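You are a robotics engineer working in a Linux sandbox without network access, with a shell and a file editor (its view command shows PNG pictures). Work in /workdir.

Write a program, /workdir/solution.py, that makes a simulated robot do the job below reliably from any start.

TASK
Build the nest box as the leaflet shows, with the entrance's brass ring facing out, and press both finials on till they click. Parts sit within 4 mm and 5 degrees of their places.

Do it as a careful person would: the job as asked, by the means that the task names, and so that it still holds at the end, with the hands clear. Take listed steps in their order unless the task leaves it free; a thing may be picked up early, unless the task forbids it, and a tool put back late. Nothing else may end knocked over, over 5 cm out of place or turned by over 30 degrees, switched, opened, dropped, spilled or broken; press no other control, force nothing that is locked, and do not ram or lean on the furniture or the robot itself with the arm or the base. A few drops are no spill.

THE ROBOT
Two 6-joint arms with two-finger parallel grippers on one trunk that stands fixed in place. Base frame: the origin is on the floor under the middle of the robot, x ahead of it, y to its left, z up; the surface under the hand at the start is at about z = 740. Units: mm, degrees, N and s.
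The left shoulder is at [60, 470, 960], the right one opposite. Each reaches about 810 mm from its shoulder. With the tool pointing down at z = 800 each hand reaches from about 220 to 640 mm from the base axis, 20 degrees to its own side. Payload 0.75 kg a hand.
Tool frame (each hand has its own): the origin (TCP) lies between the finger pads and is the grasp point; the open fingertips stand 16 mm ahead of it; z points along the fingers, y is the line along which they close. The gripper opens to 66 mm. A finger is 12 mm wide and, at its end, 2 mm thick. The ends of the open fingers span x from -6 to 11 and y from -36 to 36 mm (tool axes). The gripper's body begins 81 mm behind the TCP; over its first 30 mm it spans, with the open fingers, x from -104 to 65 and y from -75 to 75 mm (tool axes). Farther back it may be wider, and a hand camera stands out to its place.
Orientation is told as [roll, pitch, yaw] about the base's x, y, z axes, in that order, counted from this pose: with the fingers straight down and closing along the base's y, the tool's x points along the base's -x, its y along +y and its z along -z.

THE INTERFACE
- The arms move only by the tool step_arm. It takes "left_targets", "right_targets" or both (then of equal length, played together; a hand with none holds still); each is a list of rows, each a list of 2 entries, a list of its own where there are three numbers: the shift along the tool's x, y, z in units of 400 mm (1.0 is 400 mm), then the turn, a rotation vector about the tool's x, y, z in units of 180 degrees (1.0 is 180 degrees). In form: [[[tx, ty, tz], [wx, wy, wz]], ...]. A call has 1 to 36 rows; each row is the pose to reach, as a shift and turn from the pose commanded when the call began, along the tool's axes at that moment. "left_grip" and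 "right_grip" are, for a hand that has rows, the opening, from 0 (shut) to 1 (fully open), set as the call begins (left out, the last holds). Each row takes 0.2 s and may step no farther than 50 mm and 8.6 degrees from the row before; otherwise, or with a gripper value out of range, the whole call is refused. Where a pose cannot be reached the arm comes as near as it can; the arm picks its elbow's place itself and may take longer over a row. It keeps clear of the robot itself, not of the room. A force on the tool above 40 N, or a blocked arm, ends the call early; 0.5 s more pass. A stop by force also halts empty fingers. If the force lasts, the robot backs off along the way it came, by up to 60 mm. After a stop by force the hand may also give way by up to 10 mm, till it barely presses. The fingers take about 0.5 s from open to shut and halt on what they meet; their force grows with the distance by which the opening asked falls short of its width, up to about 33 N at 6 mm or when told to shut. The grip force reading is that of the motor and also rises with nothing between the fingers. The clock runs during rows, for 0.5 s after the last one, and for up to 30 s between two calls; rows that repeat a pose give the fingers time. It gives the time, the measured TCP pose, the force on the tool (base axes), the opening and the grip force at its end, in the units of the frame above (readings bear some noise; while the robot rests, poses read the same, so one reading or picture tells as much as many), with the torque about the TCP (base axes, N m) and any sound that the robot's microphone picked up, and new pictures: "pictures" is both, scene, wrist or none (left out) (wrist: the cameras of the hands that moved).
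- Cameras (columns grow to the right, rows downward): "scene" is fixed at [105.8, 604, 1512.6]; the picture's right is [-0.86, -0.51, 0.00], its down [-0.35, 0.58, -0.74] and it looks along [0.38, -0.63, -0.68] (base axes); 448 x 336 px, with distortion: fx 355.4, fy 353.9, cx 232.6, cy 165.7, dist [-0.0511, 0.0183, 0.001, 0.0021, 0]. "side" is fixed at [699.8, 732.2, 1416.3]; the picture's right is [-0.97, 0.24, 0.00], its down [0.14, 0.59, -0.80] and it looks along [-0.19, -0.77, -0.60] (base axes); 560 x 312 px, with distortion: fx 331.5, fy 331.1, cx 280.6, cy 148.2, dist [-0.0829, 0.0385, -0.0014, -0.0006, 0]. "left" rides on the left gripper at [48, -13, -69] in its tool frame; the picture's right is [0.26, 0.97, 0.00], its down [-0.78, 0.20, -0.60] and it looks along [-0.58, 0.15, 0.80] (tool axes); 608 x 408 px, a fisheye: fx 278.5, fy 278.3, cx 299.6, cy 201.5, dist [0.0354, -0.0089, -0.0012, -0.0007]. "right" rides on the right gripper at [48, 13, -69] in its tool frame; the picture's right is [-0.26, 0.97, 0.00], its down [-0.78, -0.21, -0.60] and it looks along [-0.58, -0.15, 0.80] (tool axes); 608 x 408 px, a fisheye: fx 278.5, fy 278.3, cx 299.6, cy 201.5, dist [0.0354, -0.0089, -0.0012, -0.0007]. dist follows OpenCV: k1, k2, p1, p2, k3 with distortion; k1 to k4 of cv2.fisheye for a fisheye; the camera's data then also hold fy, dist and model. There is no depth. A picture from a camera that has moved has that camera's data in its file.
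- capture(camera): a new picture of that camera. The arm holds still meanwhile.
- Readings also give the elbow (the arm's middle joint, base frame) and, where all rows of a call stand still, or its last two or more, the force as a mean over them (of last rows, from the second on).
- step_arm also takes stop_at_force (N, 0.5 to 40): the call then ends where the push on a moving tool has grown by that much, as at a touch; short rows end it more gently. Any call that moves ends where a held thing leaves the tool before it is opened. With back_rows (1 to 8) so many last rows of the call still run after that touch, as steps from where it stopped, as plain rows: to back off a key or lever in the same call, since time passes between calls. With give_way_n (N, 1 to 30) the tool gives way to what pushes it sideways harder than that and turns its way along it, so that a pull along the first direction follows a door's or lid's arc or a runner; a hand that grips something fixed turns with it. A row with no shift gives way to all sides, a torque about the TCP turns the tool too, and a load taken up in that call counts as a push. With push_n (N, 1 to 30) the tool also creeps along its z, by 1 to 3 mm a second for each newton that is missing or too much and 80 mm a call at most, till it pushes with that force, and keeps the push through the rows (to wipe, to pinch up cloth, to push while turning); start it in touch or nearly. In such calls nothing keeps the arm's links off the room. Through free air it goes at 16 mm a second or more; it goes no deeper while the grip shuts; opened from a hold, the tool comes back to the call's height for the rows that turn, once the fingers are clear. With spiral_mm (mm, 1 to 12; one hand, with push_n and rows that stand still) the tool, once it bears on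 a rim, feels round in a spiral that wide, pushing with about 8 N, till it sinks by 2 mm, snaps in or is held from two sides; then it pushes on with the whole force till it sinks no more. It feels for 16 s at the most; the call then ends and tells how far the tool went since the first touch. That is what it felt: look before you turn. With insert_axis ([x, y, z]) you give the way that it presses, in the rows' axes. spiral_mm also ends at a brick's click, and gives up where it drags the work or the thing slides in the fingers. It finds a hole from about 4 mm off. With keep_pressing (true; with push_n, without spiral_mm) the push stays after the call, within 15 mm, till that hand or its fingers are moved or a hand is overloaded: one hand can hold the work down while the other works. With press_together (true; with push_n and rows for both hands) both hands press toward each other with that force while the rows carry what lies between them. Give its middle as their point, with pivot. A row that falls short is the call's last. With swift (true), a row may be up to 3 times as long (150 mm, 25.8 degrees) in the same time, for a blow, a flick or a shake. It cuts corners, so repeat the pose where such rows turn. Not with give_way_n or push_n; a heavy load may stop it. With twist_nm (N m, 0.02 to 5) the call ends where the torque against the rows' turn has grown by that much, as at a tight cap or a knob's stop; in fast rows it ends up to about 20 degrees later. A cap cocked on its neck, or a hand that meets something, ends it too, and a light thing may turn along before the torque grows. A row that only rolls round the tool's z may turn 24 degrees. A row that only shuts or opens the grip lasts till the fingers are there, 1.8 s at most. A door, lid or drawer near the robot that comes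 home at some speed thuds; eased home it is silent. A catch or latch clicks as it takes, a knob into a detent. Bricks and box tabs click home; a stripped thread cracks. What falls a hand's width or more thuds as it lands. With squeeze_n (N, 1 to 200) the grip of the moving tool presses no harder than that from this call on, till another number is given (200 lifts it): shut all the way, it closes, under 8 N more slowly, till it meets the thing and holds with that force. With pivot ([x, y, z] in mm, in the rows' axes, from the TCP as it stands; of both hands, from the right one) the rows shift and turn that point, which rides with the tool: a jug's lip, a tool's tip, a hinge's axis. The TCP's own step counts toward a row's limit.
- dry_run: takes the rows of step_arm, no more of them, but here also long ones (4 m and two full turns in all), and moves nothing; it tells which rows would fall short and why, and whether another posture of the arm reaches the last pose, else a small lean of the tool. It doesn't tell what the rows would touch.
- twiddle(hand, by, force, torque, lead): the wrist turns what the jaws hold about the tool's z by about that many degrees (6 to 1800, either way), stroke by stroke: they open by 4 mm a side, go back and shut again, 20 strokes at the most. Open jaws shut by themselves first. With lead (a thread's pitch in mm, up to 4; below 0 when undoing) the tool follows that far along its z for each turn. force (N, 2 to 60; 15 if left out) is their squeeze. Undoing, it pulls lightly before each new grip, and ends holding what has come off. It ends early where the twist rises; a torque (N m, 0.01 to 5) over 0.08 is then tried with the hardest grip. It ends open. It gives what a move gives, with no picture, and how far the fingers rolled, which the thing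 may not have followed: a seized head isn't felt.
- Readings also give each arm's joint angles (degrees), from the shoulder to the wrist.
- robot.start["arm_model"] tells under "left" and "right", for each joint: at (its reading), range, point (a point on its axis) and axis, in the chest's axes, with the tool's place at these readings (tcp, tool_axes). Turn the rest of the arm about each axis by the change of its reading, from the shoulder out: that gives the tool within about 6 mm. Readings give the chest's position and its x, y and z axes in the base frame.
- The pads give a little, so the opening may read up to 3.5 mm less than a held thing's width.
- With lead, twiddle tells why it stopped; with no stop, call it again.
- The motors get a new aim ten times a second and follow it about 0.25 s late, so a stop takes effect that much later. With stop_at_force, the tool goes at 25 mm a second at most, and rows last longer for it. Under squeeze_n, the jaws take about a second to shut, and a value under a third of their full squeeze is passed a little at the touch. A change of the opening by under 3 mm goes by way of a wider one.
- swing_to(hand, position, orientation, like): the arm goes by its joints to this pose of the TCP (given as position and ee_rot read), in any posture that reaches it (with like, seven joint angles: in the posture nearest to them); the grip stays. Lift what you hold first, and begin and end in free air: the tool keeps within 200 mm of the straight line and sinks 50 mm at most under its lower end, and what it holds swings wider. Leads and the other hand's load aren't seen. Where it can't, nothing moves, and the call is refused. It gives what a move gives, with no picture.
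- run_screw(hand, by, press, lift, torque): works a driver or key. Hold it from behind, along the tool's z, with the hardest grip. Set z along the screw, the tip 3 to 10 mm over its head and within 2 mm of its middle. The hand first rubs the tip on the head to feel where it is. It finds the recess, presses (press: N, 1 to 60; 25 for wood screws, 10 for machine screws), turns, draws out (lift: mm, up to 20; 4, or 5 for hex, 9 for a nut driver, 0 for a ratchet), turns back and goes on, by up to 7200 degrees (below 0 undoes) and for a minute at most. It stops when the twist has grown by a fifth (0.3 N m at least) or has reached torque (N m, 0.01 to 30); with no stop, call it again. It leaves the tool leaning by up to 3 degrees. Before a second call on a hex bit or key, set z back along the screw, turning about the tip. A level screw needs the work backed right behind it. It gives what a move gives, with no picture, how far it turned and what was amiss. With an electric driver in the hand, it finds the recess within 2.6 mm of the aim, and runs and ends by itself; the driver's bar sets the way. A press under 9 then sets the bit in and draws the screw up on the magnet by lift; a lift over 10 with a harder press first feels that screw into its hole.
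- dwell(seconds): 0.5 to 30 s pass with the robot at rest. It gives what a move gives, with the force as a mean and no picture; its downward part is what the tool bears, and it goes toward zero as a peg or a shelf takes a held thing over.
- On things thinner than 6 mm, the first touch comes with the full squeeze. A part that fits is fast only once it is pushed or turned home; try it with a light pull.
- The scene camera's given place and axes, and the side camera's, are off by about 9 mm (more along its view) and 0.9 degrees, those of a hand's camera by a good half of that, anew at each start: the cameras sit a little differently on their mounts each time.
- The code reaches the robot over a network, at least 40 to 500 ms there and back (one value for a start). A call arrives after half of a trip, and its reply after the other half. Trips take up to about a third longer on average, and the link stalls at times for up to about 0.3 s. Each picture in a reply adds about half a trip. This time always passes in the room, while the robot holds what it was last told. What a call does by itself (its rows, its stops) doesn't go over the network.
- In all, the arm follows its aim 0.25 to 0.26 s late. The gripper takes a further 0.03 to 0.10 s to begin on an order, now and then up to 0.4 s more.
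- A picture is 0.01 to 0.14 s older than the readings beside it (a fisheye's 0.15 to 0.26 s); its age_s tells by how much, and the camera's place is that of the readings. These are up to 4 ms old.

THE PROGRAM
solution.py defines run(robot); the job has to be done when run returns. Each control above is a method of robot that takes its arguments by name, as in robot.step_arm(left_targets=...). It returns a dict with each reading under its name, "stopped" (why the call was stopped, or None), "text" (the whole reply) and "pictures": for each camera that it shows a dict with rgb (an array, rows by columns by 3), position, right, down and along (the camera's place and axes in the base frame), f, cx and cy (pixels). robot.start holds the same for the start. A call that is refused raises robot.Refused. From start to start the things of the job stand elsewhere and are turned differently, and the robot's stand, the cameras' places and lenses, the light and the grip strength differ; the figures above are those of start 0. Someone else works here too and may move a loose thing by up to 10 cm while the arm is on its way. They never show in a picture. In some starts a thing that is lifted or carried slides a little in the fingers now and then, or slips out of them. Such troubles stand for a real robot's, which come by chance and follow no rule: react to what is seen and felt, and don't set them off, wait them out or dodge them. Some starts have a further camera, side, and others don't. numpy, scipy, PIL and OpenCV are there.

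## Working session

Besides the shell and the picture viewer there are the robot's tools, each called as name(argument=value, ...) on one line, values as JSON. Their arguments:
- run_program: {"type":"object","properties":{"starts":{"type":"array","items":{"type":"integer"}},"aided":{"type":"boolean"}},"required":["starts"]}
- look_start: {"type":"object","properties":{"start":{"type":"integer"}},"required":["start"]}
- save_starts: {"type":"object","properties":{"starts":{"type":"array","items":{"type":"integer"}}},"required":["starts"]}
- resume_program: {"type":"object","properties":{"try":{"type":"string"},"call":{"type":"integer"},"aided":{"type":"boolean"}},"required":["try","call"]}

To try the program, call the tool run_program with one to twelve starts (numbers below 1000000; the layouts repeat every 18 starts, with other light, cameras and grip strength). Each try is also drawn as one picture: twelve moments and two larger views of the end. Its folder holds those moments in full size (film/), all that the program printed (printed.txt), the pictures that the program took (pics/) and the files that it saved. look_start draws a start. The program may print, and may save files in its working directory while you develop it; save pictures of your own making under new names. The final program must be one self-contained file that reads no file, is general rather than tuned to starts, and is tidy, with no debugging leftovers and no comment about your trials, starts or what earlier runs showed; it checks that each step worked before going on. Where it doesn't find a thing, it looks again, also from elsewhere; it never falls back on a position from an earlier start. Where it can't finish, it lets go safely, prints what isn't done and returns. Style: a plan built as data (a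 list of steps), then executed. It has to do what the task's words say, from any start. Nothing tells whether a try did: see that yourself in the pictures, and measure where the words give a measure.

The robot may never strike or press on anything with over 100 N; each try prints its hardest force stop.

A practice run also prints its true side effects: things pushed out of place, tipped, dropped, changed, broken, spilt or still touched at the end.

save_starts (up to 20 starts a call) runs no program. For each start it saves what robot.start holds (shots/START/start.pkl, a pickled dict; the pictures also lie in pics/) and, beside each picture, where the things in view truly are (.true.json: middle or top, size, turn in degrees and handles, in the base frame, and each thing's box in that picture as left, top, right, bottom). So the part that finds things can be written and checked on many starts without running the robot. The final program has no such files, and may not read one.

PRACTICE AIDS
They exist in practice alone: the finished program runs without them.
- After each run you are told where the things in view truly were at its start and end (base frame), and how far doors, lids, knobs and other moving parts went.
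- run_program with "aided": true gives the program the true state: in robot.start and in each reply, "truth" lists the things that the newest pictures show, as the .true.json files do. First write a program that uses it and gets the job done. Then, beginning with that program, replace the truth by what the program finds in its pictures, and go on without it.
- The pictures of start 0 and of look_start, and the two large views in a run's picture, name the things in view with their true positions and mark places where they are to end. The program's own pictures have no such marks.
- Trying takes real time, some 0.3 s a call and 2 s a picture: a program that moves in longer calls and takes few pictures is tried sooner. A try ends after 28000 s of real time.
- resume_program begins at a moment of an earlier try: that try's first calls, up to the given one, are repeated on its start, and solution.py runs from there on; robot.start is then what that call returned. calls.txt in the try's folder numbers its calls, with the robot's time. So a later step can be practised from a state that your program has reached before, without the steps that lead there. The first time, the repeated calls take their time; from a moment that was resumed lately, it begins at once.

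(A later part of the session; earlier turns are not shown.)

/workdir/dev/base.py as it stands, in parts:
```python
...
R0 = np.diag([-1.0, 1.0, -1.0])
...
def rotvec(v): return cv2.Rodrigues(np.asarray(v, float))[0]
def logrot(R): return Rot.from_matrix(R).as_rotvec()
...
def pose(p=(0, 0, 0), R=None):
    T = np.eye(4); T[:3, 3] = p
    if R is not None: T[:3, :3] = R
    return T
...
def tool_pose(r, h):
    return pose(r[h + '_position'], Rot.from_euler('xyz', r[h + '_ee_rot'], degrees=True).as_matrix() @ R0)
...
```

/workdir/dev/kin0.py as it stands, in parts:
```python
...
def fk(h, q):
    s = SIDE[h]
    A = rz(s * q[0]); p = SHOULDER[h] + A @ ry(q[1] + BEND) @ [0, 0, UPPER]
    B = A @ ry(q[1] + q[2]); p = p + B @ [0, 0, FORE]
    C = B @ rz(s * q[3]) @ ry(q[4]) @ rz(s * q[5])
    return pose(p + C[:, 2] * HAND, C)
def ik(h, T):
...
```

```bash
cd /workdir; grep -nE "^[0-9]+ (left|right)|STOP" runs/004_start1/printed.txt | cut -c1-190 | sed -n '1,18p;78,84p'; cd dev; python3 - <<'EOF'
import pickle
L=pickle.load(open('../runs/004_start1/log.pkl','rb'))
for i,(n,kw,r) in enumerate(L):
    ex=[l for l in r['text'].split('\n') if not l.startswith(('left_','right_','time','chest'))]
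    if ex and i>4: print(i,n,ex,[k for k in r if not k.startswith(('left_','right_','time','chest','text','stopped','pictures'))])
EOF
```

```text
41:5 left t 4.5 cmd [ 520.  250. 1020.] err [-6.7 -2.3 -1. ] [0.8 2.4 0.3] F [1.9, 0.5, 6.8] q [24.2, 1.5, 0.0, 114.5, 36.0, 8.2, -38.3] w 66.1
42:6 left t 6.3 cmd [ 520.  250. 1020.] err [-6.9 -1.7 -2. ] [0.7 2.6 0.6] F [0.9, 0.2, 5.0] q [24.1, 1.6, 0.0, 114.7, 36.6, 8.1, -38.7] w 66.1
43:7 left t 8.2 cmd [ 520.  250. 1020.] err [-6.  -0.3 -2.6] [0.8 2.6 1. ] F [-0.5, 3.6, 3.4] q [24.1, 1.6, 0.0, 114.7, 34.8, 7.8, -36.8] w 50.0
44:8 left t 10.1 cmd [ 520.  250. 1020.] err [-6.1 -0.2 -3.1] [0.9 2.6 0.8] F [-2.3, 2.1, 4.2] q [24.1, 1.6, 0.0, 114.8, 34.8, 7.8, -36.9] w 32.9
45:9 left t 12.0 cmd [ 520.  250. 1020.] err [-6.5 -1.3 -2.7] [0.6 2.4 0.7] F [-1.5, 1.5, 1.6] q [24.1, 1.7, 0.0, 114.8, 38.3, 7.8, -40.3] w 19.9
46:10 left t 13.8 cmd [ 520.  250. 1020.] err [-6.   0.  -3.5] [0.8 2.6 1. ] F [0.2, 2.7, 3.7] q [24.1, 1.7, 0.0, 114.9, 36.0, 7.6, -38.0] w 7.9
47:11 left t 15.7 cmd [ 520.  250. 1020.] err [-6.   0.1 -4. ] [0.9 2.5 0.9] F [-2.4, 2.4, 1.4] q [24.1, 1.7, 0.0, 114.9, 35.8, 7.6, -38.0] w 0.0
48:12 left t 18.5 cmd [ 330.  300. 1050.] err [-4.9 -2.4 -1.3] [1.6 3.2 0.8] F [-4.6, 3.7, -8.6] q [32.8, -5.7, 0.0, 98.9, 0.5, 90.5, 33.5] w 65.8
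49:13 right t 21.6 cmd [ 520. -250. 1020.] err [  0.1   2.2 -14.2] [-1.   1.6  0.2] F [11.2, 4.7, -1.9] q [23.6, 3.7, 0.0, 115.0, 59.1, 6.6, -62.5] w 66.2
50:14 right t 23.2 cmd [ 520. -250. 1020.] err [  0.    1.9 -14.2] [-0.8  1.7  0.2] F [10.3, 3.8, -1.4] q [23.6, 3.7, 0.0, 115.0, 59.3, 6.6, -62.5] w 66.2
51:15 right t 25.1 cmd [ 520. -250. 1020.] err [  0.2   0.4 -14.1] [-0.8  1.6  0.2] F [7.0, 3.9, -1.4] q [23.3, 3.7, 0.0, 115.1, 60.5, 6.7, -63.9] w 50.1
52:16 right t 27.0 cmd [ 520. -250. 1020.] err [  0.1   0.3 -13.9] [-0.8  1.6  0.3] F [7.0, 3.6, -2.3] q [23.3, 3.6, 0.0, 115.1, 60.9, 6.8, -64.4] w 33.1
53:17 right t 29.3 cmd [ 520. -250. 1020.] err [  0.    0.3 -13.7] [-0.8  1.6  0.2] F [4.7, 1.7, -1.6] q [23.3, 3.6, 0.0, 115.1, 60.9, 6.8, -64.4] w 19.9
54:18 right t 31.2 cmd [ 520. -250. 1020.] err [ -0.1   0.3 -13.6] [-0.8  1.6  0.2] F [5.9, 3.0, -0.8] q [23.3, 3.6, 0.0, 115.1, 60.9, 6.8, -64.4] w 7.5
55:19 right t 33.1 cmd [ 520. -250. 1020.] err [  0.1   0.5 -13.3] [-0.7  1.4  0.4] F [7.5, 4.5, -1.2] q [23.3, 3.5, 0.0, 115.2, 62.2, 6.8, -65.7] w 0.1
56:20 right t 34.0 cmd [ 330. -300. 1050.] err [187.8  48.2 -46.4] [ 15.  -55.4  26.5] F [12.0, 5.2, -4.9] q [23.5, 3.3, 0.0, 115.2, 46.5, 7.1, -49.0] w 66.1
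57:21 left t 36.0 cmd [ 400.   80. 1000.] err [-5.6  1.6 -5.3] [1.5 2.9 1.2] F [-11.8, 14.0, -3.6] q [50.3, 19.9, 0.0, 77.0, -2.9, 66.6, 12.3] w 65.8
58:22 left t 36.9 cmd [ 400.   80. 1000.] err [-5.5  1.4 -5.1] [1.5 2.9 1.2] F [-11.4, 13.2, -2.6] q [50.3, 19.9, 0.0, 77.0, -2.9, 66.6, 12.3] w 65.8
118:85 left t 126.6 cmd [391.6 259.4 967.7] err [-7.8 -2.6 -7. ] [1.8 3.9 0.9] F [13.3, -10.4, 1.4] q [35.3, 0.9, 0.0, 109.2, -4.5, 57.9, 18.0] w 65.8
119:86 left t 128.6 cmd [379.8 186.8 995.2] err [ -9.4   0.3 -10.5] [2.4 3.9 0.8] F [-1.4, 1.8, -5.6] q [37.9, -0.6, 0.0, 109.1, 12.4, 49.0, -24.3] w 65.8
120:87 left t 131.0 cmd [ 330.  300. 1050.] err [-5.5 -4.1 -5.5] [1.8 4.  0.6] F [1.3, -1.4, -7.7] q [32.9, -5.1, 0.0, 99.0, 0.8, 90.5, 33.4] w 65.8
121:88 right t 133.1 cmd [ 400.  -80. 1000.] err [78.  57.6 44.6] [ 14.8 -56.1  26.8] F [-8.2, -8.8, 0.9] q [48.9, 18.0, 0.0, 96.7, 36.9, -10.0, -69.0] w 66.1
122:89 right t 133.9 cmd [ 400.  -80. 1000.] err [77.6 58.1 44.8] [ 14.8 -56.2  26.8] F [-8.5, -8.9, 1.9] q [49.0, 18.0, 0.0, 96.7, 37.2, -10.1, -69.3] w 66.1
123:90 right t 134.9 cmd [398.3 -80.1 995.8] err [81.4 59.6 45.2] [ 14.7 -56.3  27.1] F [-9.0, -9.5, 1.7] q [49.0, 18.7, 0.0, 96.1, 39.8, -9.9, -72.2] w 66.1
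124:91 right t 136.1 cmd [396.6 -80.1 991.5] err [85.5 60.9 47.8] [ 14.8 -56.6  27.2] F [-11.7, -8.4, 1.8] q [49.0, 19.2, 0.0, 95.3, 42.8, -9.6, -75.2] w 66.1
5 step_arm ["left hand out of reach, approached as far as the arm can: row 9 (row 9: the arm can't take that pose from this posture; short by 6.0 mm and 2.0 degrees)", "left joints allow a turn about the tool's z of: [140.0, -220.0]"] ['left hand out of reach, approached as far as the arm can', "left joints allow a turn about the tool's z of"]
6 step_arm ["left joints allow a turn about the tool's z of: [140.0, -220.0]"] ["left joints allow a turn about the tool's z of"]
7 step_arm ["left joints allow a turn about the tool's z of: [140.0, -220.0]"] ["left joints allow a turn about the tool's z of"]
8 step_arm ["left joints allow a turn about the tool's z of: [140.0, -220.0]"] ["left joints allow a turn about the tool's z of"]
9 step_arm ["left joints allow a turn about the tool's z of: [140.0, -220.0]"] ["left joints allow a turn about the tool's z of"]
10 step_arm ["left joints allow a turn about the tool's z of: [140.0, -220.0]"] ["left joints allow a turn about the tool's z of"]
11 step_arm ["left joints allow a turn about the tool's z of: [140.0, -220.0]"] ["left joints allow a turn about the tool's z of"]
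12 step_arm ["left joints allow a turn about the tool's z of: [200.0, -140.0]"] ["left joints allow a turn about the tool's z of"]
13 step_arm ["right joints allow a turn about the tool's z of: [240.0, -110.0]"] ["right joints allow a turn about the tool's z of"]
14 step_arm ["right joints allow a turn about the tool's z of: [240.0, -110.0]"] ["right joints allow a turn about the tool's z of"]
15 step_arm ["right joints allow a turn about the tool's z of: [240.0, -110.0]"] ["right joints allow a turn about the tool's z of"]
16 step_arm ["right joints allow a turn about the tool's z of: [240.0, -110.0]"] ["right joints allow a turn about the tool's z of"]
17 step_arm ["right joints allow a turn about the tool's z of: [240.0, -110.0]"] ["right joints allow a turn about the tool's z of"]
18 step_arm ["right joints allow a turn about the tool's z of: [240.0, -110.0]"] ["right joints allow a turn about the tool's z of"]
19 step_arm ["right joints allow a turn about the tool's z of: [240.0, -110.0]"] ["right joints allow a turn about the tool's z of"]
20 step_arm ["right hand out of reach, approached as far as the arm can: row 1 (row 1: the arm can't take that pose from this posture; short by 18.0 mm and 6.0 degrees)", "right joints allow a turn about the tool's z of: [230.0, -130.0]"] ['right hand out of reach, approached as far as the arm can', "right joints allow a turn about the tool's z of"]
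21 step_arm ["left joints allow a turn about the tool's z of: [180.0, -160.0]"] ["left joints allow a turn about the tool's z of"]
22 step_arm ["left joints allow a turn about the tool's z of: [180.0, -160.0]"] ["left joints allow a turn about the tool's z of"]
23 step_arm ["left joints allow a turn about the tool's z of: [180.0, -160.0]"] ["left joints allow a turn about the tool's z of"]
24 step_arm ["left joints allow a turn about the tool's z of: [180.0, -160.0]"] ["left joints allow a turn about the tool's z of"]
25 step_arm ["left joints allow a turn about the tool's z of: [180.0, -160.0]"] ["left joints allow a turn about the tool's z of"]
26 step_arm ["left joints allow a turn about the tool's z of: [180.0, -160.0]"] ["left joints allow a turn about the tool's z of"]
27 step_arm ["left joints allow a turn about the tool's z of: [180.0, -160.0]"] ["left joints allow a turn about the tool's z of"]
28 step_arm ["left joints allow a turn about the tool's z of: [180.0, -160.0]"] ["left joints allow a turn about the tool's z of"]
29 step_arm ["left joints allow a turn about the tool's z of: [180.0, -160.0]"] ["left joints allow a turn about the tool's z of"]
30 step_arm ["left joints allow a turn about the tool's z of: [180.0, -160.0]"] ["left joints allow a turn about the tool's z of"]
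31 step_arm ["left joints allow a turn about the tool's z of: [180.0, -160.0]"] ["left joints allow a turn about the tool's z of"]
32 step_arm ["left joints allow a turn about the tool's z of: [180.0, -160.0]"] ["left joints allow a turn about the tool's z of"]
33 step_arm ["left joints allow a turn about the tool's z of: [180.0, -160.0]"] ["left joints allow a turn about the tool's z of"]
34 step_arm ["left joints allow a turn about the tool's z of: [180.0, -160.0]"] ["left joints allow a turn about the tool's z of"]
35 step_arm ["left joints allow a turn about the tool's z of: [180.0, -160.0]"] ["left joints allow a turn about the tool's z of"]
36 step_arm ["left joints allow a turn about the tool's z of: [180.0, -160.0]"] ["left joints allow a turn about the tool's z of"]
37 step_arm ["left joints allow a turn about the tool's z of: [180.0, -160.0]"] ["left joints allow a turn about the tool's z of"]
38 step_arm ["left joints allow a turn about the tool's z of: [180.0, -160.0]"] ["left joints allow a turn about the tool's z of"]
39 step_arm ["left joints allow a turn about the tool's z of: [180.0, -160.0]"] ["left joints allow a turn about the tool's z of"]
40 step_arm ["left joints allow a turn about the tool's z of: [180.0, -160.0]"] ["left joints allow a turn about the tool's z of"]
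41 step_arm ["left joints allow a turn about the tool's z of: [180.0, -160.0]"] ["left joints allow a turn about the tool's z of"]
42 step_arm ["left joints allow a turn about the tool's z of: [180.0, -160.0]"] ["left joints allow a turn about the tool's z of"]
43 step_arm ["left joints allow a turn about the tool's z of: [180.0, -160.0]"] ["left joints allow a turn about the tool's z of"]
44 step_arm ["left joints allow a turn about the tool's z of: [180.0, -160.0]"] ["left joints allow a turn about the tool's z of"]
45 step_arm ["left joints allow a turn about the tool's z of: [180.0, -160.0]"] ["left joints allow a turn about the tool's z of"]
46 step_arm ["left joints allow a turn about the tool's z of: [180.0, -160.0]"] ["left joints allow a turn about the tool's z of"]
47 step_arm ["left joints allow a turn about the tool's z of: [180.0, -160.0]"] ["left joints allow a turn about the tool's z of"]
48 step_arm ["left joints allow a turn about the tool's z of: [180.0, -160.0]"] ["left joints allow a turn about the tool's z of"]
49 step_arm ["left joints allow a turn about the tool's z of: [180.0, -160.0]"] ["left joints allow a turn about the tool's z of"]
52 step_arm ["left joints allow a turn about the tool's z of: [180.0, -160.0]"] ["left joints allow a turn about the tool's z of"]
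53 step_arm ["left joints allow a turn about the tool's z of: [180.0, -160.0]"] ["left joints allow a turn about the tool's z of"]
54 step_arm ["left joints allow a turn about the tool's z of: [180.0, -160.0]"] ["left joints allow a turn about the tool's z of"]
55 step_arm ["left joints allow a turn about the tool's z of: [180.0, -160.0]"] ["left joints allow a turn about the tool's z of"]
56 step_arm ["left joints allow a turn about the tool's z of: [180.0, -160.0]"] ["left joints allow a turn about the tool's z of"]
57 step_arm ["left joints allow a turn about the tool's z of: [180.0, -160.0]"] ["left joints allow a turn about the tool's z of"]
58 step_arm ["left joints allow a turn about the tool's z of: [190.0, -160.0]"] ["left joints allow a turn about the tool's z of"]
59 step_arm ["left joints allow a turn about the tool's z of: [190.0, -160.0]"] ["left joints allow a turn about the tool's z of"]
60 step_arm ["left joints allow a turn about the tool's z of: [180.0, -160.0]"] ["left joints allow a turn about the tool's z of"]
61 step_arm ["left joints allow a turn about the tool's z of: [180.0, -160.0]"] ["left joints allow a turn about the tool's z of"]
62 step_arm ["left joints allow a turn about the tool's z of: [180.0, -160.0]"] ["left joints allow a turn about the tool's z of"]
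63 step_arm ["left joints allow a turn about the tool's z of: [180.0, -160.0]"] ["left joints allow a turn about the tool's z of"]
64 step_arm ["left joints allow a turn about the tool's z of: [180.0, -160.0]"] ["left joints allow a turn about the tool's z of"]
65 step_arm ["left joints allow a turn about the tool's z of: [180.0, -160.0]"] ["left joints allow a turn about the tool's z of"]
66 step_arm ["left joints allow a turn about the tool's z of: [180.0, -160.0]"] ["left joints allow a turn about the tool's z of"]
67 step_arm ["left joints allow a turn about the tool's z of: [180.0, -160.0]"] ["left joints allow a turn about the tool's z of"]
68 step_arm ["left joints allow a turn about the tool's z of: [180.0, -160.0]"] ["left joints allow a turn about the tool's z of"]
69 step_arm ["left joints allow a turn about the tool's z of: [180.0, -160.0]"] ["left joints allow a turn about the tool's z of"]
70 step_arm ["left joints allow a turn about the tool's z of: [180.0, -160.0]"] ["left joints allow a turn about the tool's z of"]
71 step_arm ["left joints allow a turn about the tool's z of: [180.0, -160.0]"] ["left joints allow a turn about the tool's z of"]
72 step_arm ["left joints allow a turn about the tool's z of: [180.0, -160.0]"] ["left joints allow a turn about the tool's z of"]
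73 step_arm ["left joints allow a turn about the tool's z of: [180.0, -160.0]"] ["left joints allow a turn about the tool's z of"]
74 step_arm ["left joints allow a turn about the tool's z of: [180.0, -160.0]"] ["left joints allow a turn about the tool's z of"]
75 step_arm ["left joints allow a turn about the tool's z of: [180.0, -160.0]"] ["left joints allow a turn about the tool's z of"]
76 step_arm ["left joints allow a turn about the tool's z of: [180.0, -160.0]"] ["left joints allow a turn about the tool's z of"]
77 step_arm ["left joints allow a turn about the tool's z of: [160.0, -180.0]"] ["left joints allow a turn about the tool's z of"]
78 step_arm ["left joints allow a turn about the tool's z of: [200.0, -140.0]"] ["left joints allow a turn about the tool's z of"]
79 step_arm ["left joints allow a turn about the tool's z of: [150.0, -200.0]"] ["left joints allow a turn about the tool's z of"]
80 step_arm ["left joints allow a turn about the tool's z of: [220.0, -120.0]"] ["left joints allow a turn about the tool's z of"]
81 step_arm ["left joints allow a turn about the tool's z of: [250.0, -100.0]"] ["left joints allow a turn about the tool's z of"]
82 step_arm ["left joints allow a turn about the tool's z of: [200.0, -150.0]"] ["left joints allow a turn about the tool's z of"]
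83 step_arm ["left joints allow a turn about the tool's z of: [170.0, -170.0]"] ["left joints allow a turn about the tool's z of"]
84 step_arm ["left joints allow a turn about the tool's z of: [220.0, -120.0]"] ["left joints allow a turn about the tool's z of"]
85 step_arm ["left joints allow a turn about the tool's z of: [190.0, -150.0]"] ["left joints allow a turn about the tool's z of"]
86 step_arm ["left joints allow a turn about the tool's z of: [150.0, -200.0]"] ["left joints allow a turn about the tool's z of"]
87 step_arm ["left joints allow a turn about the tool's z of: [200.0, -140.0]"] ["left joints allow a turn about the tool's z of"]
88 step_arm ["right joints allow a turn about the tool's z of: [250.0, -110.0]"] ["right joints allow a turn about the tool's z of"]
89 step_arm ["right joints allow a turn about the tool's z of: [250.0, -110.0]"] ["right joints allow a turn about the tool's z of"]
90 step_arm ["right joints allow a turn about the tool's z of: [250.0, -100.0]"] ["right joints allow a turn about the tool's z of"]
91 step_arm ["right joints allow a turn about the tool's z of: [250.0, -100.0]"] ["right joints allow a turn about the tool's z of"]
92 step_arm ["right joints allow a turn about the tool's z of: [260.0, -100.0]"] ["right joints allow a turn about the tool's z of"]
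93 step_arm ["right joints allow a turn about the tool's z of: [260.0, -90.0]"] ["right joints allow a turn about the tool's z of"]
94 step_arm ["right joints allow a turn about the tool's z of: [260.0, -90.0]"] ["right joints allow a turn about the tool's z of"]
95 step_arm ["right joints allow a turn about the tool's z of: [270.0, -80.0]"] ["right joints allow a turn about the tool's z of"]
96 step_arm ["right joints allow a turn about the tool's z of: [270.0, -80.0]"] ["right joints allow a turn about the tool's z of"]
97 step_arm ["right joints allow a turn about the tool's z of: [280.0, -80.0]"] ["right joints allow a turn about the tool's z of"]
98 step_arm ["right joints allow a turn about the tool's z of: [280.0, -70.0]"] ["right joints allow a turn about the tool's z of"]
99 step_arm ["right joints allow a turn about the tool's z of: [290.0, -70.0]"] ["right joints allow a turn about the tool's z of"]
100 step_arm ["right joints allow a turn about the tool's z of: [290.0, -70.0]"] ["right joints allow a turn about the tool's z of"]
101 step_arm ["right joints allow a turn about the tool's z of: [280.0, -70.0]"] ["right joints allow a turn about the tool's z of"]
102 step_arm ["right joints allow a turn about the tool's z of: [280.0, -70.0]"] ["right joints allow a turn about the tool's z of"]
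103 step_arm ["right joints allow a turn about the tool's z of: [280.0, -80.0]"] ["right joints allow a turn about the tool's z of"]
104 step_arm ["right joints allow a turn about the tool's z of: [270.0, -80.0]"] ["right joints allow a turn about the tool's z of"]
105 step_arm ["right joints allow a turn about the tool's z of: [270.0, -80.0]"] ["right joints allow a turn about the tool's z of"]
106 step_arm ["right joints allow a turn about the tool's z of: [270.0, -90.0]"] ["right joints allow a turn about the tool's z of"]
107 step_arm ["right joints allow a turn about the tool's z of: [260.0, -90.0]"] ["right joints allow a turn about the tool's z of"]
108 step_arm ["right joints allow a turn about the tool's z of: [260.0, -90.0]"] ["right joints allow a turn about the tool's z of"]
109 step_arm ["right joints allow a turn about the tool's z of: [260.0, -100.0]"] ["right joints allow a turn about the tool's z of"]
110 step_arm ["right joints allow a turn about the tool's z of: [250.0, -100.0]"] ["right joints allow a turn about the tool's z of"]
111 step_arm ["right joints allow a turn about the tool's z of: [250.0, -100.0]"] ["right joints allow a turn about the tool's z of"]
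112 step_arm ["right joints allow a turn about the tool's z of: [250.0, -110.0]"] ["right joints allow a turn about the tool's z of"]
113 step_arm ["right joints allow a turn about the tool's z of: [240.0, -110.0]"] ["right joints allow a turn about the tool's z of"]
114 step_arm ["right joints allow a turn about the tool's z of: [240.0, -110.0]"] ["right joints allow a turn about the tool's z of"]
115 step_arm ["right joints allow a turn about the tool's z of: [240.0, -110.0]"] ["right joints allow a turn about the tool's z of"]
116 step_arm ["right joints allow a turn about the tool's z of: [230.0, -120.0]"] ["right joints allow a turn about the tool's z of"]
119 step_arm ["right joints allow a turn about the tool's z of: [270.0, -80.0]"] ["right joints allow a turn about the tool's z of"]
120 step_arm ["right joints allow a turn about the tool's z of: [270.0, -80.0]"] ["right joints allow a turn about the tool's z of"]
121 step_arm ["right joints allow a turn about the tool's z of: [230.0, -130.0]"] ["right joints allow a turn about the tool's z of"]
122 step_arm ["right joints allow a turn about the tool's z of: [230.0, -130.0]"] ["right joints allow a turn about the tool's z of"]
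123 step_arm ["right joints allow a turn about the tool's z of: [240.0, -110.0]"] ["right joints allow a turn about the tool's z of"]
124 step_arm ["right joints allow a turn about the tool's z of: [240.0, -110.0]"] ["right joints allow a turn about the tool's z of"]
125 step_arm ["right joints allow a turn about the tool's z of: [280.0, -70.0]"] ["right joints allow a turn about the tool's z of"]
126 step_arm ["right joints allow a turn about the tool's z of: [280.0, -70.0]"] ["right joints allow a turn about the tool's z of"]
127 step_arm ["right joints allow a turn about the tool's z of: [260.0, -90.0]"] ["right joints allow a turn about the tool's z of"]
128 step_arm ["right joints allow a turn about the tool's z of: [260.0, -90.0]"] ["right joints allow a turn about the tool's z of"]
129 step_arm ["right joints allow a turn about the tool's z of: [210.0, -150.0]"] ["right joints allow a turn about the tool's z of"]
130 step_arm ["right joints allow a turn about the tool's z of: [210.0, -150.0]"] ["right joints allow a turn about the tool's z of"]
131 step_arm ["right joints allow a turn about the tool's z of: [250.0, -110.0]"] ["right joints allow a turn about the tool's z of"]
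132 step_arm ["right joints allow a turn about the tool's z of: [250.0, -110.0]"] ["right joints allow a turn about the tool's z of"]
133 step_arm ["right joints allow a turn about the tool's z of: [270.0, -90.0]"] ["right joints allow a turn about the tool's z of"]
134 step_arm ["right joints allow a turn about the tool's z of: [270.0, -90.0]"] ["right joints allow a turn about the tool's z of"]
135 step_arm ["right joints allow a turn about the tool's z of: [230.0, -120.0]"] ["right joints allow a turn about the tool's z of"]
136 step_arm ["right joints allow a turn about the tool's z of: [230.0, -120.0]"] ["right joints allow a turn about the tool's z of"]
137 step_arm ["right joints allow a turn about the tool's z of: [230.0, -120.0]"] ["right joints allow a turn about the tool's z of"]
138 step_arm ["right joints allow a turn about the tool's z of: [230.0, -120.0]"] ["right joints allow a turn about the tool's z of"]
139 step_arm ["right joints allow a turn about the tool's z of: [290.0, -60.0]"] ["right joints allow a turn about the tool's z of"]
140 step_arm ["right joints allow a turn about the tool's z of: [290.0, -60.0]"] ["right joints allow a turn about the tool's z of"]
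141 step_arm ["right joints allow a turn about the tool's z of: [270.0, -90.0]"] ["right joints allow a turn about the tool's z of"]
142 step_arm ["right joints allow a turn about the tool's z of: [270.0, -90.0]"] ["right joints allow a turn about the tool's z of"]
143 step_arm ["right joints allow a turn about the tool's z of: [200.0, -150.0]"] ["right joints allow a turn about the tool's z of"]
144 step_arm ["right joints allow a turn about the tool's z of: [140.0, -210.0]"] ["right joints allow a turn about the tool's z of"]
145 step_arm ["right joints allow a turn about the tool's z of: [150.0, -200.0]"] ["right joints allow a turn about the tool's z of"]
146 step_arm ["right joints allow a turn about the tool's z of: [270.0, -80.0]"] ["right joints allow a turn about the tool's z of"]
147 step_arm ['right hand out of reach, approached as far as the arm can: row 7 (row 7: joint 6 at its end (1 is at the shoulder); short by 4.0 mm and 8.0 degrees)', "right joints allow a turn about the tool's z of: [360.0, -20.0]"] ['right hand out of reach, approached as far as the arm can', "right joints allow a turn about the tool's z of"]
148 step_arm ["right joints allow a turn about the tool's z of: [270.0, -70.0]"] ["right joints allow a turn about the tool's z of"]
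149 step_arm ["right joints allow a turn about the tool's z of: [230.0, -120.0]"] ["right joints allow a turn about the tool's z of"]
150 step_arm ["right joints allow a turn about the tool's z of: [160.0, -180.0]"] ["right joints allow a turn about the tool's z of"]
151 step_arm ["right joints allow a turn about the tool's z of: [300.0, -40.0]"] ["right joints allow a turn about the tool's z of"]
152 step_arm ["right joints allow a turn about the tool's z of: [280.0, -70.0]"] ["right joints allow a turn about the tool's z of"]
153 step_arm ["right joints allow a turn about the tool's z of: [210.0, -180.0]"] ["right joints allow a turn about the tool's z of"]
```

```bash
cd /workdir/dev; cat > a5.py <<'EOF'
from off import *
import sys
from scipy.optimize import least_squares
L=pickle.load(open('../runs/004_start3/log.pkl','rb'))
print([i for i,l in enumerate(L) if 'out of reach' in l[2]['text']])
am=L[0][2]['arm_model']['left']; p=np.array(am['point']); print(np.linalg.norm(p[3]-p[1]),np.linalg.norm(p[5]-p[3]),np.linalg.norm(am['tcp']-p[5]))
def jac(h,q):
    T=fk(h,q); J=[]
    for d in np.eye(6)*.01:
        U=fk(h,q+d); J.append(np.r_[(U[:3,3]-T[:3,3])/1000,logrot(U[:3,:3]@T[:3,:3].T)]/math.radians(.01))
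    return np.array(J)
h=sys.argv[1]
cmd=tool_pose(L[0][2],h); D=[]
for i,(n,kw,r) in enumerate(L):
    if n=='step_arm' and h+'_targets' in kw:
        t,w=kw[h+'_targets'][-1]; cmd=cmd@pose(np.array(t)*400,rotvec(np.array(w)*math.pi))
    elif n=='swing_to' and kw['hand']==h: cmd=pose(cmd[:3,3],R0)
    elif n!='dwell': continue
    if i<21: continue
    q=np.array(r[h+'_joint angles'])[[0,1,3,4,5,6]]
    F=r.get(h+'_mean force',r[h+'_force'])
    D.append((i,cmd,q,jac(h,q)@np.r_[F,r[h+'_wrist_torque']],tool_pose(r,h)))
def errs(x):
    E=pose(x[:3],rotvec(np.radians(x[3:6])))
    return np.array([q-ik(h,E@c) for i,c,q,t,T in D])
tau=np.array([d[3] for d in D])
def res(x): return (errs(x)-tau*x[6:12]).ravel()
r=least_squares(res,np.zeros(12)); print(r.x.round(2),np.sqrt((r.fun.reshape(-1,6)**2).mean(0)).round(2))
e=errs(r.x)
for k,d in enumerate(D):
    if k<56: print(d[0],d[2],e[k].round(2),d[3].round(2))
EOF
python3 a5.py left
```

```text
[12, 13, 21, 71, 77, 79, 84]
305.8609651459303 300.02868196224176 199.71725013127934
[  69.47 -264.77  -21.28  -24.39   -8.54  -20.19    2.07   -1.92   -0.65   82.12    6.77  -63.6 ] [ 8.55  9.6  17.16 62.18 42.06 57.23]
21 [ 30.8   3.6 114.3  55.8   0.8 -63.5] [ -6.45  -8.47   3.2    0.34 -27.85   1.52] [ 0.57 -1.95  1.75 -0.08  0.67 -0.07]
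22 [ 30.8   3.6 114.3  55.8   0.8 -63.5] [ -6.45  -8.47   3.2    0.34 -27.85   1.52] [ 0.59 -2.05  1.82 -0.08  0.64 -0.08]
23 [ 30.9   4.3 114.1  56.1   0.8 -63.9] [ -6.67  -8.28   3.16   1.46 -27.76   0.21] [ 0.57 -2.24  1.87  0.07  0.87  0.08]
24 [ 30.9   4.9 113.6  55.9   1.  -63.6] [ -6.99  -8.18   2.82   2.08 -27.48  -0.41] [ 1.16 -2.18  2.06 -0.09  0.63 -0.09]
25 [ 30.9   5.7 113.2  55.5   1.1 -63.2] [ -7.31  -7.89   2.59   2.5  -27.31  -0.94] [ 1.45 -1.48  2.21  0.06  0.79  0.07]
26 [ 30.9   6.4 113.   53.2   1.2 -60.7] [ -7.62  -7.71   2.55   1.03 -27.14   0.64] [ 0.4  -1.97  2.08  0.08  0.85  0.09]
27 [ 31.    7.  112.6  48.    1.2 -55.2] [ -7.83  -7.62   2.32  -3.35 -27.09   5.2 ] [ 0.35 -1.41  2.48  0.06  0.76  0.07]
28 [ 31.    7.7 112.1  38.5   1.8 -45.6] [ -8.14  -7.43   1.99 -12.03 -26.44  13.87] [ 1.53 -1.43  2.63  0.05  1.04  0.05]
29 [ 31.1   8.3 111.3  15.4   3.1 -21.9] [ -8.34  -7.35   1.36 -34.3  -25.1   36.63] [ 0.72 -0.24  3.75  0.    1.39  0.01]
30 [ 31.4   8.8 110.8   2.1   3.7  -8.9] [ -8.34  -7.36   1.03 -46.77 -24.47  48.7 ] [-0.04 -0.78  3.46  0.06  1.28  0.06]
31 [ 31.7   9.6 110.3  -6.2   4.   -0.1] [ -8.33  -7.08   0.71 -54.25 -24.15  56.56] [-1.06  0.38  4.43  0.05  1.7   0.06]
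32 [ 31.8  10.3 109.7  -7.2   4.9   0.8] [ -8.52  -6.9    0.29 -54.43 -23.24  56.52] [-0.81 -0.5   3.72  0.06  1.45  0.06]
33 [ 31.8  10.3 109.7  -7.3   5.    0.8] [ -8.52  -6.9    0.29 -54.53 -23.14  56.52] [-1.03 -0.06  3.91  0.05  1.5   0.06]
34 [ 31.8  10.3 109.6  -8.9   4.8   2.5] [ -8.28  -6.46   0.04 -56.81 -23.35  59.  ] [-0.48 -0.65  0.09  0.06  0.21  0.07]
35 [ 31.8  10.3 109.8  -4.3   4.2  -2.3] [ -8.04  -6.03   0.09 -52.9  -23.96  54.98] [ 0.77 -0.27 -3.18 -0.05 -1.14 -0.07]
36 [ 31.7  10.3 110.2  -2.4   3.7  -4.5] [ -7.89  -5.6    0.35 -51.69 -24.48  53.57] [-0.15  0.98 -3.32  0.07 -1.21  0.08]
37 [ 31.7  10.1 110.3  -3.1   3.6  -4. ] [ -7.64  -5.37   0.3  -53.07 -24.61  54.85] [ 1.03  1.95 -2.97 -0.09 -1.1  -0.11]
38 [ 31.6   9.4 111.   -0.9   2.9  -6.2] [ -7.49  -5.65   0.86 -51.56 -25.35  53.43] [ 0.7   2.12 -2.97 -0.04 -1.06 -0.05]
39 [ 31.5   8.9 111.4   3.1   2.5 -10.5] [ -7.33  -5.72   1.12 -48.25 -25.79  49.9 ] [ 0.11  1.64 -3.03 -0.08 -1.07 -0.09]
40 [ 31.4   8.4 111.4   4.8   2.5 -12.2] [ -7.18  -5.79   0.98 -47.24 -25.83  48.98] [-0.07  2.07 -2.65 -0.11 -1.28 -0.11]
41 [ 31.4   7.8 111.7   6.2   2.4 -13.7] [ -6.92  -5.96   1.14 -46.52 -25.98  48.25] [ 0.13  2.17 -2.64 -0.05 -1.05 -0.06]
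42 [ 31.3   7.2 112.1   8.7   2.  -16.3] [ -6.75  -6.14   1.41 -44.71 -26.44  46.43] [-0.24  1.73 -3.42 -0.08 -1.22 -0.09]
43 [ 31.3   6.6 112.6  10.9   1.4 -18.5] [ -6.49  -6.31   1.77 -43.19 -27.11  44.99] [-0.21  2.23 -2.86 -0.04 -0.98 -0.04]
44 [ 31.2   6.1 112.8  13.2   1.3 -20.9] [ -6.32  -6.39   1.84 -41.58 -27.28  43.36] [ 0.11  2.74 -2.42 -0.09 -1.   -0.1 ]
45 [ 31.1   5.4 113.2  14.8   1.3 -22.6] [ -6.15  -6.67   2.1  -40.66 -27.35  42.42] [ 0.02  2.55 -2.61 -0.07 -1.06 -0.08]
46 [ 31.1   4.8 113.5  17.4   1.  -25.5] [ -5.87  -6.85   2.27 -38.74 -27.74  40.28] [-0.27  2.17 -2.68 -0.04 -0.96 -0.04]
47 [ 31.1   4.2 113.9  19.8   0.7 -27.9] [ -5.6   -7.02   2.54 -37.01 -28.13  38.63] [-0.18  2.35 -2.56 -0.07 -0.77 -0.07]
48 [ 31.    3.6 114.   22.5   0.6 -30.9] [ -5.42  -7.2    2.51 -34.99 -28.32  36.38] [ 0.1   2.19 -2.61 -0.06 -0.82 -0.06]
49 [ 31.    3.1 114.6  22.6  -0.2 -30.7] [ -5.14  -7.29   2.99 -35.56 -29.22  37.33] [-0.36  2.   -2.71  0.08 -0.83  0.08]
50 [ 31.    3.  114.8  21.8  -0.4 -30.1] [ -5.14  -7.39   3.19 -36.36 -29.42  37.93] [-0.47  2.03 -2.53  0.03 -0.83  0.03]
51 [ 31.    2.8 115.   21.8  -0.5 -30.1] [ -5.14  -7.59   3.39 -36.36 -29.52  37.93] [-0.08  1.99 -1.31  0.02 -0.39  0.02]
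52 [ 31.4   6.8 111.6 -42.7   3.7  35.3] [ -7.7   -7.57   1.25 -89.92 -21.97  93.29] [-1.38 -1.14  2.31  0.02  0.92  0.  ]
53 [ 31.6   6.9 111.6 -49.8   3.8  41.1] [ -7.5   -7.47   1.25 -97.02 -21.87  99.09] [-1.15 -1.71  1.25  0.1   0.56  0.09]
54 [ 30.7   6.9 111.6 -26.    1.5  19.7] [ -6.37  -8.15   2.58 -78.95 -27.49  80.74] [ 0.92 -0.31 -1.14 -0.06 -0.42 -0.06]
55 [ 30.5   6.9 111.6 -22.3   1.4  16.5] [ -6.57  -8.15   2.58 -75.25 -27.59  77.54] [ 1.02 -0.31 -1.35 -0.08 -0.42 -0.09]
56 [ 30.5   4.3 113.4  -9.6   0.7   2.8] [ -4.89  -7.79   3.59 -66.2  -30.21  68.19] [ 0.3   1.63 -3.29 -0.09 -1.24 -0.09]
57 [ 30.5   4.2 113.4  -9.3   0.7   2.7] [ -4.89  -7.89   3.59 -65.9  -30.21  68.09] [ 0.34  1.91 -2.89 -0.08 -1.11 -0.08]
58 [ 28.8   4.2 113.7  22.9   2.8 -28.8] [ -6.58  -8.36   3.71 -27.45 -27.11  29.59] [-0.14  1.97  0.2   0.06 -0.19  0.06]
59 [ 28.8   4.2 113.7  22.7   2.9 -28.7] [ -6.58  -8.36   3.71 -27.65 -27.01  29.69] [ 0.13  1.86  0.21  0.06 -0.12  0.06]
60 [ 23.1  -0.3 115.5  87.4   6.  -94.3] [ -6.26 -11.22   6.57  29.48 -26.57 -28.51] [ 0.05  2.72 -2.01  0.09 -0.39  0.01]
61 [ 23.   -0.3 115.7  89.8   6.1 -95.5] [ -6.36 -11.22   6.77  31.88 -26.47 -29.71] [ 0.32  2.52 -2.27  0.02 -0.27 -0.08]
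62 [  32.7   -0.7  118.9  104.4    2.9 -110.7] [ -4.5   -6.85   3.32  45.48 -29.3  -43.93] [-0.25  1.31 -2.11 -0.08  0.24 -0.12]
63 [  35.6   -0.7  119.   106.5    1.9 -113. ] [ -4.26  -5.73   1.9   47.51 -30.07 -46.43] [ 0.02  0.44 -1.13 -0.09  0.29 -0.1 ]
64 [  35.6   -0.7  119.   106.5    1.9 -113. ] [ -4.26  -5.73   1.9   47.51 -30.07 -46.43] [-0.24  0.53 -0.99 -0.05  0.19 -0.07]
65 [  28.9   -0.7  118.4  127.8    5.2 -137.1] [ -5.1   -9.14   5.41  63.74 -25.52 -63.01] [-0.44  0.75  2.01 -0.06 -0.81 -0.01]
66 [  28.8   -0.7  118.3  129.2    5.3 -138. ] [ -5.2   -9.14   5.31  65.14 -25.42 -63.91] [-0.77  0.42  1.46 -0.11 -0.79 -0.09]
67 [  30.     0.1  117.2  125.     2.6 -133.8] [ -5.77  -9.25   4.6   66.92 -27.39 -65.3 ] [-1.21 -1.27  2.72  0.02 -0.75  0.05]
68 [  30.1    0.1  117.1  124.4    2.3 -133.3] [ -5.67  -9.25   4.5   66.32 -27.69 -64.8 ] [-1.18 -1.27  2.52  0.03 -0.69  0.05]
69 [  32.     6.4  112.7  125.    -3.1 -135.5] [ -7.68  -7.8    1.98  76.44 -29.15 -74.72] [-1.62 -1.38  2.72 -0.   -1.04 -0.03]
70 [  32.1    6.5  112.5  128.5   -3.3 -138.8] [ -7.58  -7.7    1.78  79.94 -29.35 -78.02] [-1.37 -1.56  2.48 -0.06 -0.9  -0.09]
71 [  32.1    5.8  113.8  121.1   -0.8 -131.2] [ -5.81  -3.14  -1.12  58.39 -28.71 -57.7 ] [-0.08  3.01 -1.92  0.07  0.27  0.08]
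72 [  32.1    5.7  113.8  120.9   -0.8 -131.1] [ -5.81  -3.24  -1.12  58.19 -28.71 -57.6 ] [ 0.24  2.94 -1.9   0.06  0.37  0.07]
73 [  31.1    5.7  111.3  134.4   -3.9 -145. ] [ -6.23  -5.7    0.77  79.77 -31.02 -79.33] [-1.68 -0.48  2.06 -0.02 -0.92 -0.03]
74 [  31.1    5.7  111.2  135.4   -4.1 -145.5] [ -6.23  -5.7    0.67  80.77 -31.22 -79.83] [-1.39 -0.06  2.39 -0.03 -0.91 -0.05]
75 [  31.5    5.7  110.3  166.3   -6.2 -170.1] [  -6.58   -5.91    0.41  114.49  -35.99 -108.79] [ 1.89  1.58  4.98  1.09 -1.66  0.95]
76 [  31.5    5.7  110.2  166.7   -6.2 -170.1] [  -6.58   -5.91    0.31  114.89  -35.99 -108.79] [ 2.22  1.34  4.84  1.13 -1.59  0.98]
```

```bash
cd /workdir/dev; sed -i "s#runs/004_start3/log#runs/'+sys.argv[2]+'/log#; s/if i<21: continue/if i<int(sys.argv[3]): continue/; s/if k<56/if k<67/" a5.py; python3 a5.py left 004_start1 21
```

```text
[5, 20, 147]
305.9037920654139 299.9946166183653 199.810259996828
[-54.34  18.12  12.78   1.55   2.98   0.95   0.15   0.26   0.07   0.48  -0.     1.17] [0.14 0.75 0.31 0.21 0.27 0.25]
21 [50.3 19.9 77.  -2.9 66.6 12.3] [-0.08 -0.6   0.63 -0.08 -0.03  0.1 ] [-0.12  1.67  5.89 -0.    4.16 -0.03]
22 [50.3 19.9 77.  -2.9 66.6 12.3] [-0.08 -0.6   0.63 -0.08 -0.03  0.1 ] [-0.39  1.61  5.88 -0.09  4.18  0.02]
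23 [50.4 20.2 76.9 -2.9 66.5 12.5] [-0.08 -0.57  0.27 -0.24 -0.26  0.15] [ 0.03  1.14  4.97  0.11  3.24 -0.04]
24 [50.5 20.3 76.9 -2.7 66.7 12.5] [-0.08 -0.73  0.01 -0.21 -0.19 -0.  ] [-0.22 -1.82 -0.32 -0.21  0.75 -0.05]
25 [50.7 20.7 76.9 -2.6 66.8 12.7] [ 0.03 -0.6  -0.24 -0.27 -0.22  0.04] [-0.32 -1.01  0.5  -0.2   0.56 -0.01]
26 [50.7 20.9 77.1 -2.3 67.1 12.7] [-0.07 -0.67 -0.3  -0.14 -0.05 -0.11] [-0.18 -1.75 -0.82 -0.23 -0.13 -0.08]
27 [50.8 21.1 77.3 -2.2 67.1 12.8] [-0.06 -0.74 -0.36 -0.2  -0.18 -0.16] [-0.02 -2.41 -2.53 -0.18 -1.05 -0.04]
28 [50.8 21.4 77.6 -2.  67.1 12.7] [-0.16 -0.7  -0.31 -0.17 -0.31 -0.41] [ 0.06 -2.5  -2.27 -0.15 -0.75 -0.07]
29 [50.9 21.6 78.  -1.9 67.1 12.8] [-0.16 -0.77 -0.17 -0.23 -0.44 -0.46] [-0.27 -2.53 -2.37 -0.31 -0.8  -0.12]
30 [51.  21.9 78.3 -1.7 67.3 13.3] [-0.15 -0.74 -0.13 -0.2  -0.37 -0.11] [-0.48 -2.12 -1.07 -0.27 -0.13 -0.02]
31 [51.1 22.  78.7 -1.6 67.3 13.4] [-0.15 -0.91  0.02 -0.26 -0.5  -0.16] [-0.55 -3.08 -2.44 -0.35 -0.56 -0.07]
32 [51.1 22.3 79.  -1.3 67.5 13.4] [-0.25 -0.88  0.06 -0.13 -0.43 -0.31] [-0.01 -1.85 -0.99 -0.19 -0.22 -0.08]
33 [51.2 22.4 79.  -1.3 67.6 13.5] [-0.15 -0.78  0.06 -0.13 -0.33 -0.21] [-0.35 -1.01  0.75 -0.25  0.75 -0.06]
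34 [51.2 22.5 79.  -1.3 67.8 13.5] [-0.07 -0.45  0.27  0.01 -0.02 -0.09] [ 0.12  1.29  4.02  0.03  2.27 -0.04]
35 [51.2 22.5 78.9 -1.5 67.5 13.5] [ 0.01 -0.23  0.39 -0.05 -0.21  0.04] [-0.58 -0.15  0.49 -0.21  0.51  0.01]
36 [51.2 22.5 78.9 -1.7 67.5 13.5] [ 0.09 -0.01  0.6  -0.11 -0.1   0.16] [-0.25  1.57  2.8   0.06  1.58  0.03]
37 [51.2 22.5 78.6 -1.8 67.3 13.5] [ 0.18  0.22  0.51 -0.08 -0.19  0.29] [-0.35  0.43 -0.01  0.02  0.1   0.1 ]
38 [51.  22.5 78.  -1.8 67.6 13.4] [0.06 0.44 0.13 0.06 0.21 0.31] [0.41 3.29 5.33 0.35 2.43 0.09]
39 [51.  22.5 77.8 -1.8 67.6 12.8] [ 0.14  0.66  0.14  0.2   0.32 -0.16] [0.39 1.66 2.41 0.28 1.42 0.05]
40 [50.9 22.5 77.7 -2.2 67.5 12.7] [ 0.12  0.89  0.26 -0.06  0.33 -0.13] [-0.45  1.87  1.42 -0.05  0.55 -0.  ]
41 [50.9 22.4 77.6 -2.3 67.3 12.7] [ 0.2   1.01  0.37 -0.03  0.24 -0.01] [0.24 3.52 2.95 0.26 1.09 0.06]
42 [50.7 22.4 77.2 -2.3 67.3 12.6] [0.08 1.23 0.19 0.11 0.35 0.02] [-0.02  4.09  3.55  0.12  0.89  0.01]
43 [50.7 22.4 77.2 -2.6 67.1 12.6] [ 0.16  1.46  0.4  -0.05  0.26  0.15] [-0.04  3.39  1.84  0.16  0.17  0.07]
44 [50.6 22.3 77.  -2.6 67.  12.5] [0.14 1.58 0.42 0.09 0.27 0.17] [ 0.36  3.39  1.06  0.16 -0.34  0.01]
45 [50.5 21.9 77.  -2.8 66.4 12.5] [ 0.12  1.4   0.63  0.02 -0.23  0.3 ] [ 0.34  2.39 -0.27  0.18 -1.2   0.02]
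46 [50.5 21.9 76.7 -3.2 66.4 12.5] [ 0.2   1.62  0.55 -0.24 -0.12  0.43] [-0.36  4.5   3.05  0.06  0.37  0.03]
47 [50.4 21.7 76.4 -3.1 66.5 11.8] [ 0.18  1.65  0.46 -0.    0.09 -0.15] [ 0.17  4.07  2.78  0.07  0.46 -0.01]
48 [50.3 21.6 76.1 -3.1 66.5 11.7] [ 0.16  1.77  0.38  0.13  0.2  -0.12] [ 0.56  4.4   2.83  0.28  0.35 -0.  ]
49 [50.2 21.4 75.8 -3.1 66.5 11.5] [ 0.13  1.79  0.29  0.27  0.31 -0.19] [ 0.31  4.31  2.89  0.14  0.29 -0.01]
50 [50.1 21.2 75.6 -3.1 66.5 11.5] [ 0.03  1.59  0.09  0.27  0.31 -0.19] [ 0.35  3.81  1.9   0.09 -0.26 -0.04]
51 [50.1 20.9 75.5 -3.1 66.5 11.5] [ 0.03  1.29 -0.01  0.27  0.31 -0.19] [ 0.25  2.02 -0.87  0.12 -1.47 -0.  ]
52 [50.9 21.3 76.4 -5.  68.5 12.4] [-0.2  -0.7  -0.83  0.25  0.12 -0.48] [-0.01 -2.79 -2.43 -0.03 -0.94  0.  ]
53 [51.  21.4 76.6 -5.1 68.5 12.5] [-0.1  -0.6  -0.63  0.15  0.12 -0.38] [-0.38 -2.66 -2.27 -0.12 -0.73  0.05]
54 [49.6 21.4 77.  -2.5 66.9 13.2] [ 0.24 -0.1  -0.38 -0.22  0.33 -0.15] [ 0.88 -2.12 -2.44  0.14 -0.92 -0.04]
55 [49.6 21.4 77.1 -2.5 66.8 13.2] [ 0.24 -0.1  -0.28 -0.22  0.23 -0.15] [ 0.26 -1.55 -2.03 -0.07 -0.85 -0.05]
56 [49.1 21.4 75.5 -2.2 66.8 12.1] [ 0.18  1.18  0.11 -0.42  0.1   0.36] [ 0.37  3.62  4.18  0.13  1.53 -0.01]
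57 [49.  21.4 75.4 -2.1 66.8 12. ] [ 0.08  1.18  0.01 -0.32  0.1   0.26] [ 0.26  3.49  4.08  0.07  1.46 -0.  ]
58 [49.  21.3 76.2 -3.4 68.9 13.9] [ 0.15  1.32 -0.24  0.03 -0.31 -0.31] [ 0.64 -0.5  -5.4   0.22 -4.25  0.03]
59 [49.  21.3 76.4 -3.4 68.9 13.9] [ 0.15  1.32 -0.04  0.03 -0.31 -0.31] [ 0.59 -0.3  -4.91  0.2  -3.9   0.05]
60 [45.2 18.3 76.4 -4.  67.3 12.9] [0.16 1.43 0.48 0.08 0.16 0.14] [ 0.21  1.79 -0.64  0.22 -1.01  0.11]
61 [45.2 18.2 76.3 -4.  67.3 12.8] [0.16 1.33 0.38 0.08 0.16 0.04] [ 0.4   2.58 -0.18  0.26 -1.01  0.08]
62 [52.3 18.2 75.8 -0.3 68.  13.7] [-0.03  0.31  0.21 -0.38  0.14  0.18] [-0.45  2.66  4.94 -0.26  2.49 -0.06]
63 [54.4 18.2 75.1  1.2 68.4 13.7] [-0.08 -0.4   0.14 -0.17  0.31 -0.  ] [-0.14  1.87  5.69 -0.21  3.62 -0.02]
64 [54.4 18.2 75.   1.2 68.4 13.7] [-0.08 -0.4   0.04 -0.17  0.31 -0.  ] [-0.2   1.84  5.55 -0.21  3.53 -0.  ]
65 [49.4 18.2 76.1 -2.6 64.8 11. ] [ 0.06  0.8  -0.31  0.18  0.51  0.08] [ 0.02 -1.19 -4.9   0.03 -3.06  0.06]
66 [49.3 18.2 76.1 -2.6 64.7 10.9] [-0.04  0.8  -0.31  0.18  0.41 -0.02] [ 0.42 -1.42 -5.04  0.11 -3.06  0.04]
67 [50.2 18.2 76.3 -2.7 66.6 11.1] [-0.01 -0.56  0.36 -0.01 -0.19 -0.12] [-0.04  0.94  3.34  0.17  1.94  0.04]
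68 [50.2 18.2 76.3 -2.7 66.7 11.1] [-0.01 -0.56  0.36 -0.01 -0.09 -0.12] [-0.48  0.92  3.09 -0.01  1.76  0.04]
69 [51.4 21.1 76.9 -4.3 67.9 11.1] [-0.19 -1.04 -0.29 -0.03 -0.13  0.07] [-0.49 -2.61 -2.22 -0.18 -0.85  0.04]
70 [51.4 21.2 77.  -4.4 67.9 11.1] [-0.19 -0.94 -0.19 -0.13 -0.13  0.07] [-0.26 -2.52 -1.94 -0.05 -0.68  0.06]
71 [52.  20.1 77.7 -3.1 64.5 11.5] [-0.1   1.66 -0.28 -0.31  0.28 -0.04] [-0.16 -0.25 -5.2  -0.3  -3.63 -0.08]
72 [52.  20.  77.7 -3.1 64.5 11.6] [-0.1   1.56 -0.28 -0.31  0.28  0.06] [-0.09  0.15 -4.59 -0.25 -3.33 -0.05]
73 [50.8 20.6 74.6 -4.8 67.  11.3] [ 0.33 -0.53  0.32  0.19 -0.08  0.18] [-0.05  1.74  6.1   0.31  3.85  0.03]
74 [50.7 20.8 74.3 -4.9 67.2 11.2] [ 0.23 -0.33  0.02  0.09  0.12  0.08] [-0.12  2.13  6.32  0.33  3.83  0.06]
75 [50.8 21.6 73.2 -2.7 69.1 11.5] [-0.01 -0.53  0.28 -0.4   0.   -0.12] [-0.73  2.13  6.41 -0.25  3.95 -0.06]
76 [50.8 21.7 73.1 -2.7 69.1 11.5] [-0.01 -0.43  0.18 -0.4   0.   -0.12] [-0.52  2.02  6.14 -0.17  3.8  -0.06]
77 [ 39.6 -11.1 129.1   5.2  29.3  -6.8] [ 0.1   0.7  -0.2  -0.23  0.14  0.28] [ 0.47  0.5  -3.66  0.09 -1.79 -0.08]
78 [ 31.2 -12.6 120.9 -14.6  47.7  29.5] [-0.06 -0.15  1.02  0.37 -0.45 -0.38] [0.   2.31 3.47 0.46 0.86 0.04]
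79 [ 31.9  -9.3 118.3   3.2  67.5 -23.8] [-0.25 -1.05  0.64  0.12 -0.4   0.14] [-0.1   1.1   5.06 -0.07  2.29  0.06]
80 [ 54.4   9.   90.4 -11.4  73.3  53.4] [-0.04 -0.72  0.16 -0.17  0.03 -0.12] [-0.68  1.48  5.28  0.13  2.83 -0.05]
81 [ 65.6   8.8  97.5 -22.9  69.1  75. ] [-0.1   1.39 -0.67  0.05  0.27 -0.14] [ 1.06  0.21 -5.   -0.43 -3.26 -0.02]
82 [ 42.2 -17.7 125.9 -14.4  43.5  26.7] [ 0.33  1.01 -0.83 -0.24  0.62  0.54] [ 0.82  0.11 -4.09 -0.13 -2.18 -0.06]
83 [ 29.8  -2.5 108.    1.1  69.6  -3.2] [-0.06 -0.85  0.49  0.54 -0.05 -0.36] [ 0.22  0.98  4.7  -0.07  2.25 -0.  ]
84 [47.2 25.9 70.2 -6.9 80.4 52.9] [-0.15 -0.35 -0.46  0.21  0.4  -0.43] [-0.46  1.7   5.41  0.23  3.38 -0.03]
85 [ 35.3   0.9 109.2  -4.5  57.9  18. ] [-0.1   1.15 -0.53  0.44  0.16 -0.36] [ 0.49  0.08 -4.65 -0.04 -2.75 -0.01]
86 [ 37.9  -0.6 109.1  12.4  49.  -24.3] [ 0.04  0.43  0.65 -0.11  0.28 -0.07] [-0.14  2.77  2.98 -0.42  1.16 -0.07]
87 [32.9 -5.1 99.   0.8 90.5 33.4] [-0.2   0.72  0.75  0.45 -0.41 -0.65] [ 0.16  2.2   1.38 -0.01 -0.89 -0.02]
```

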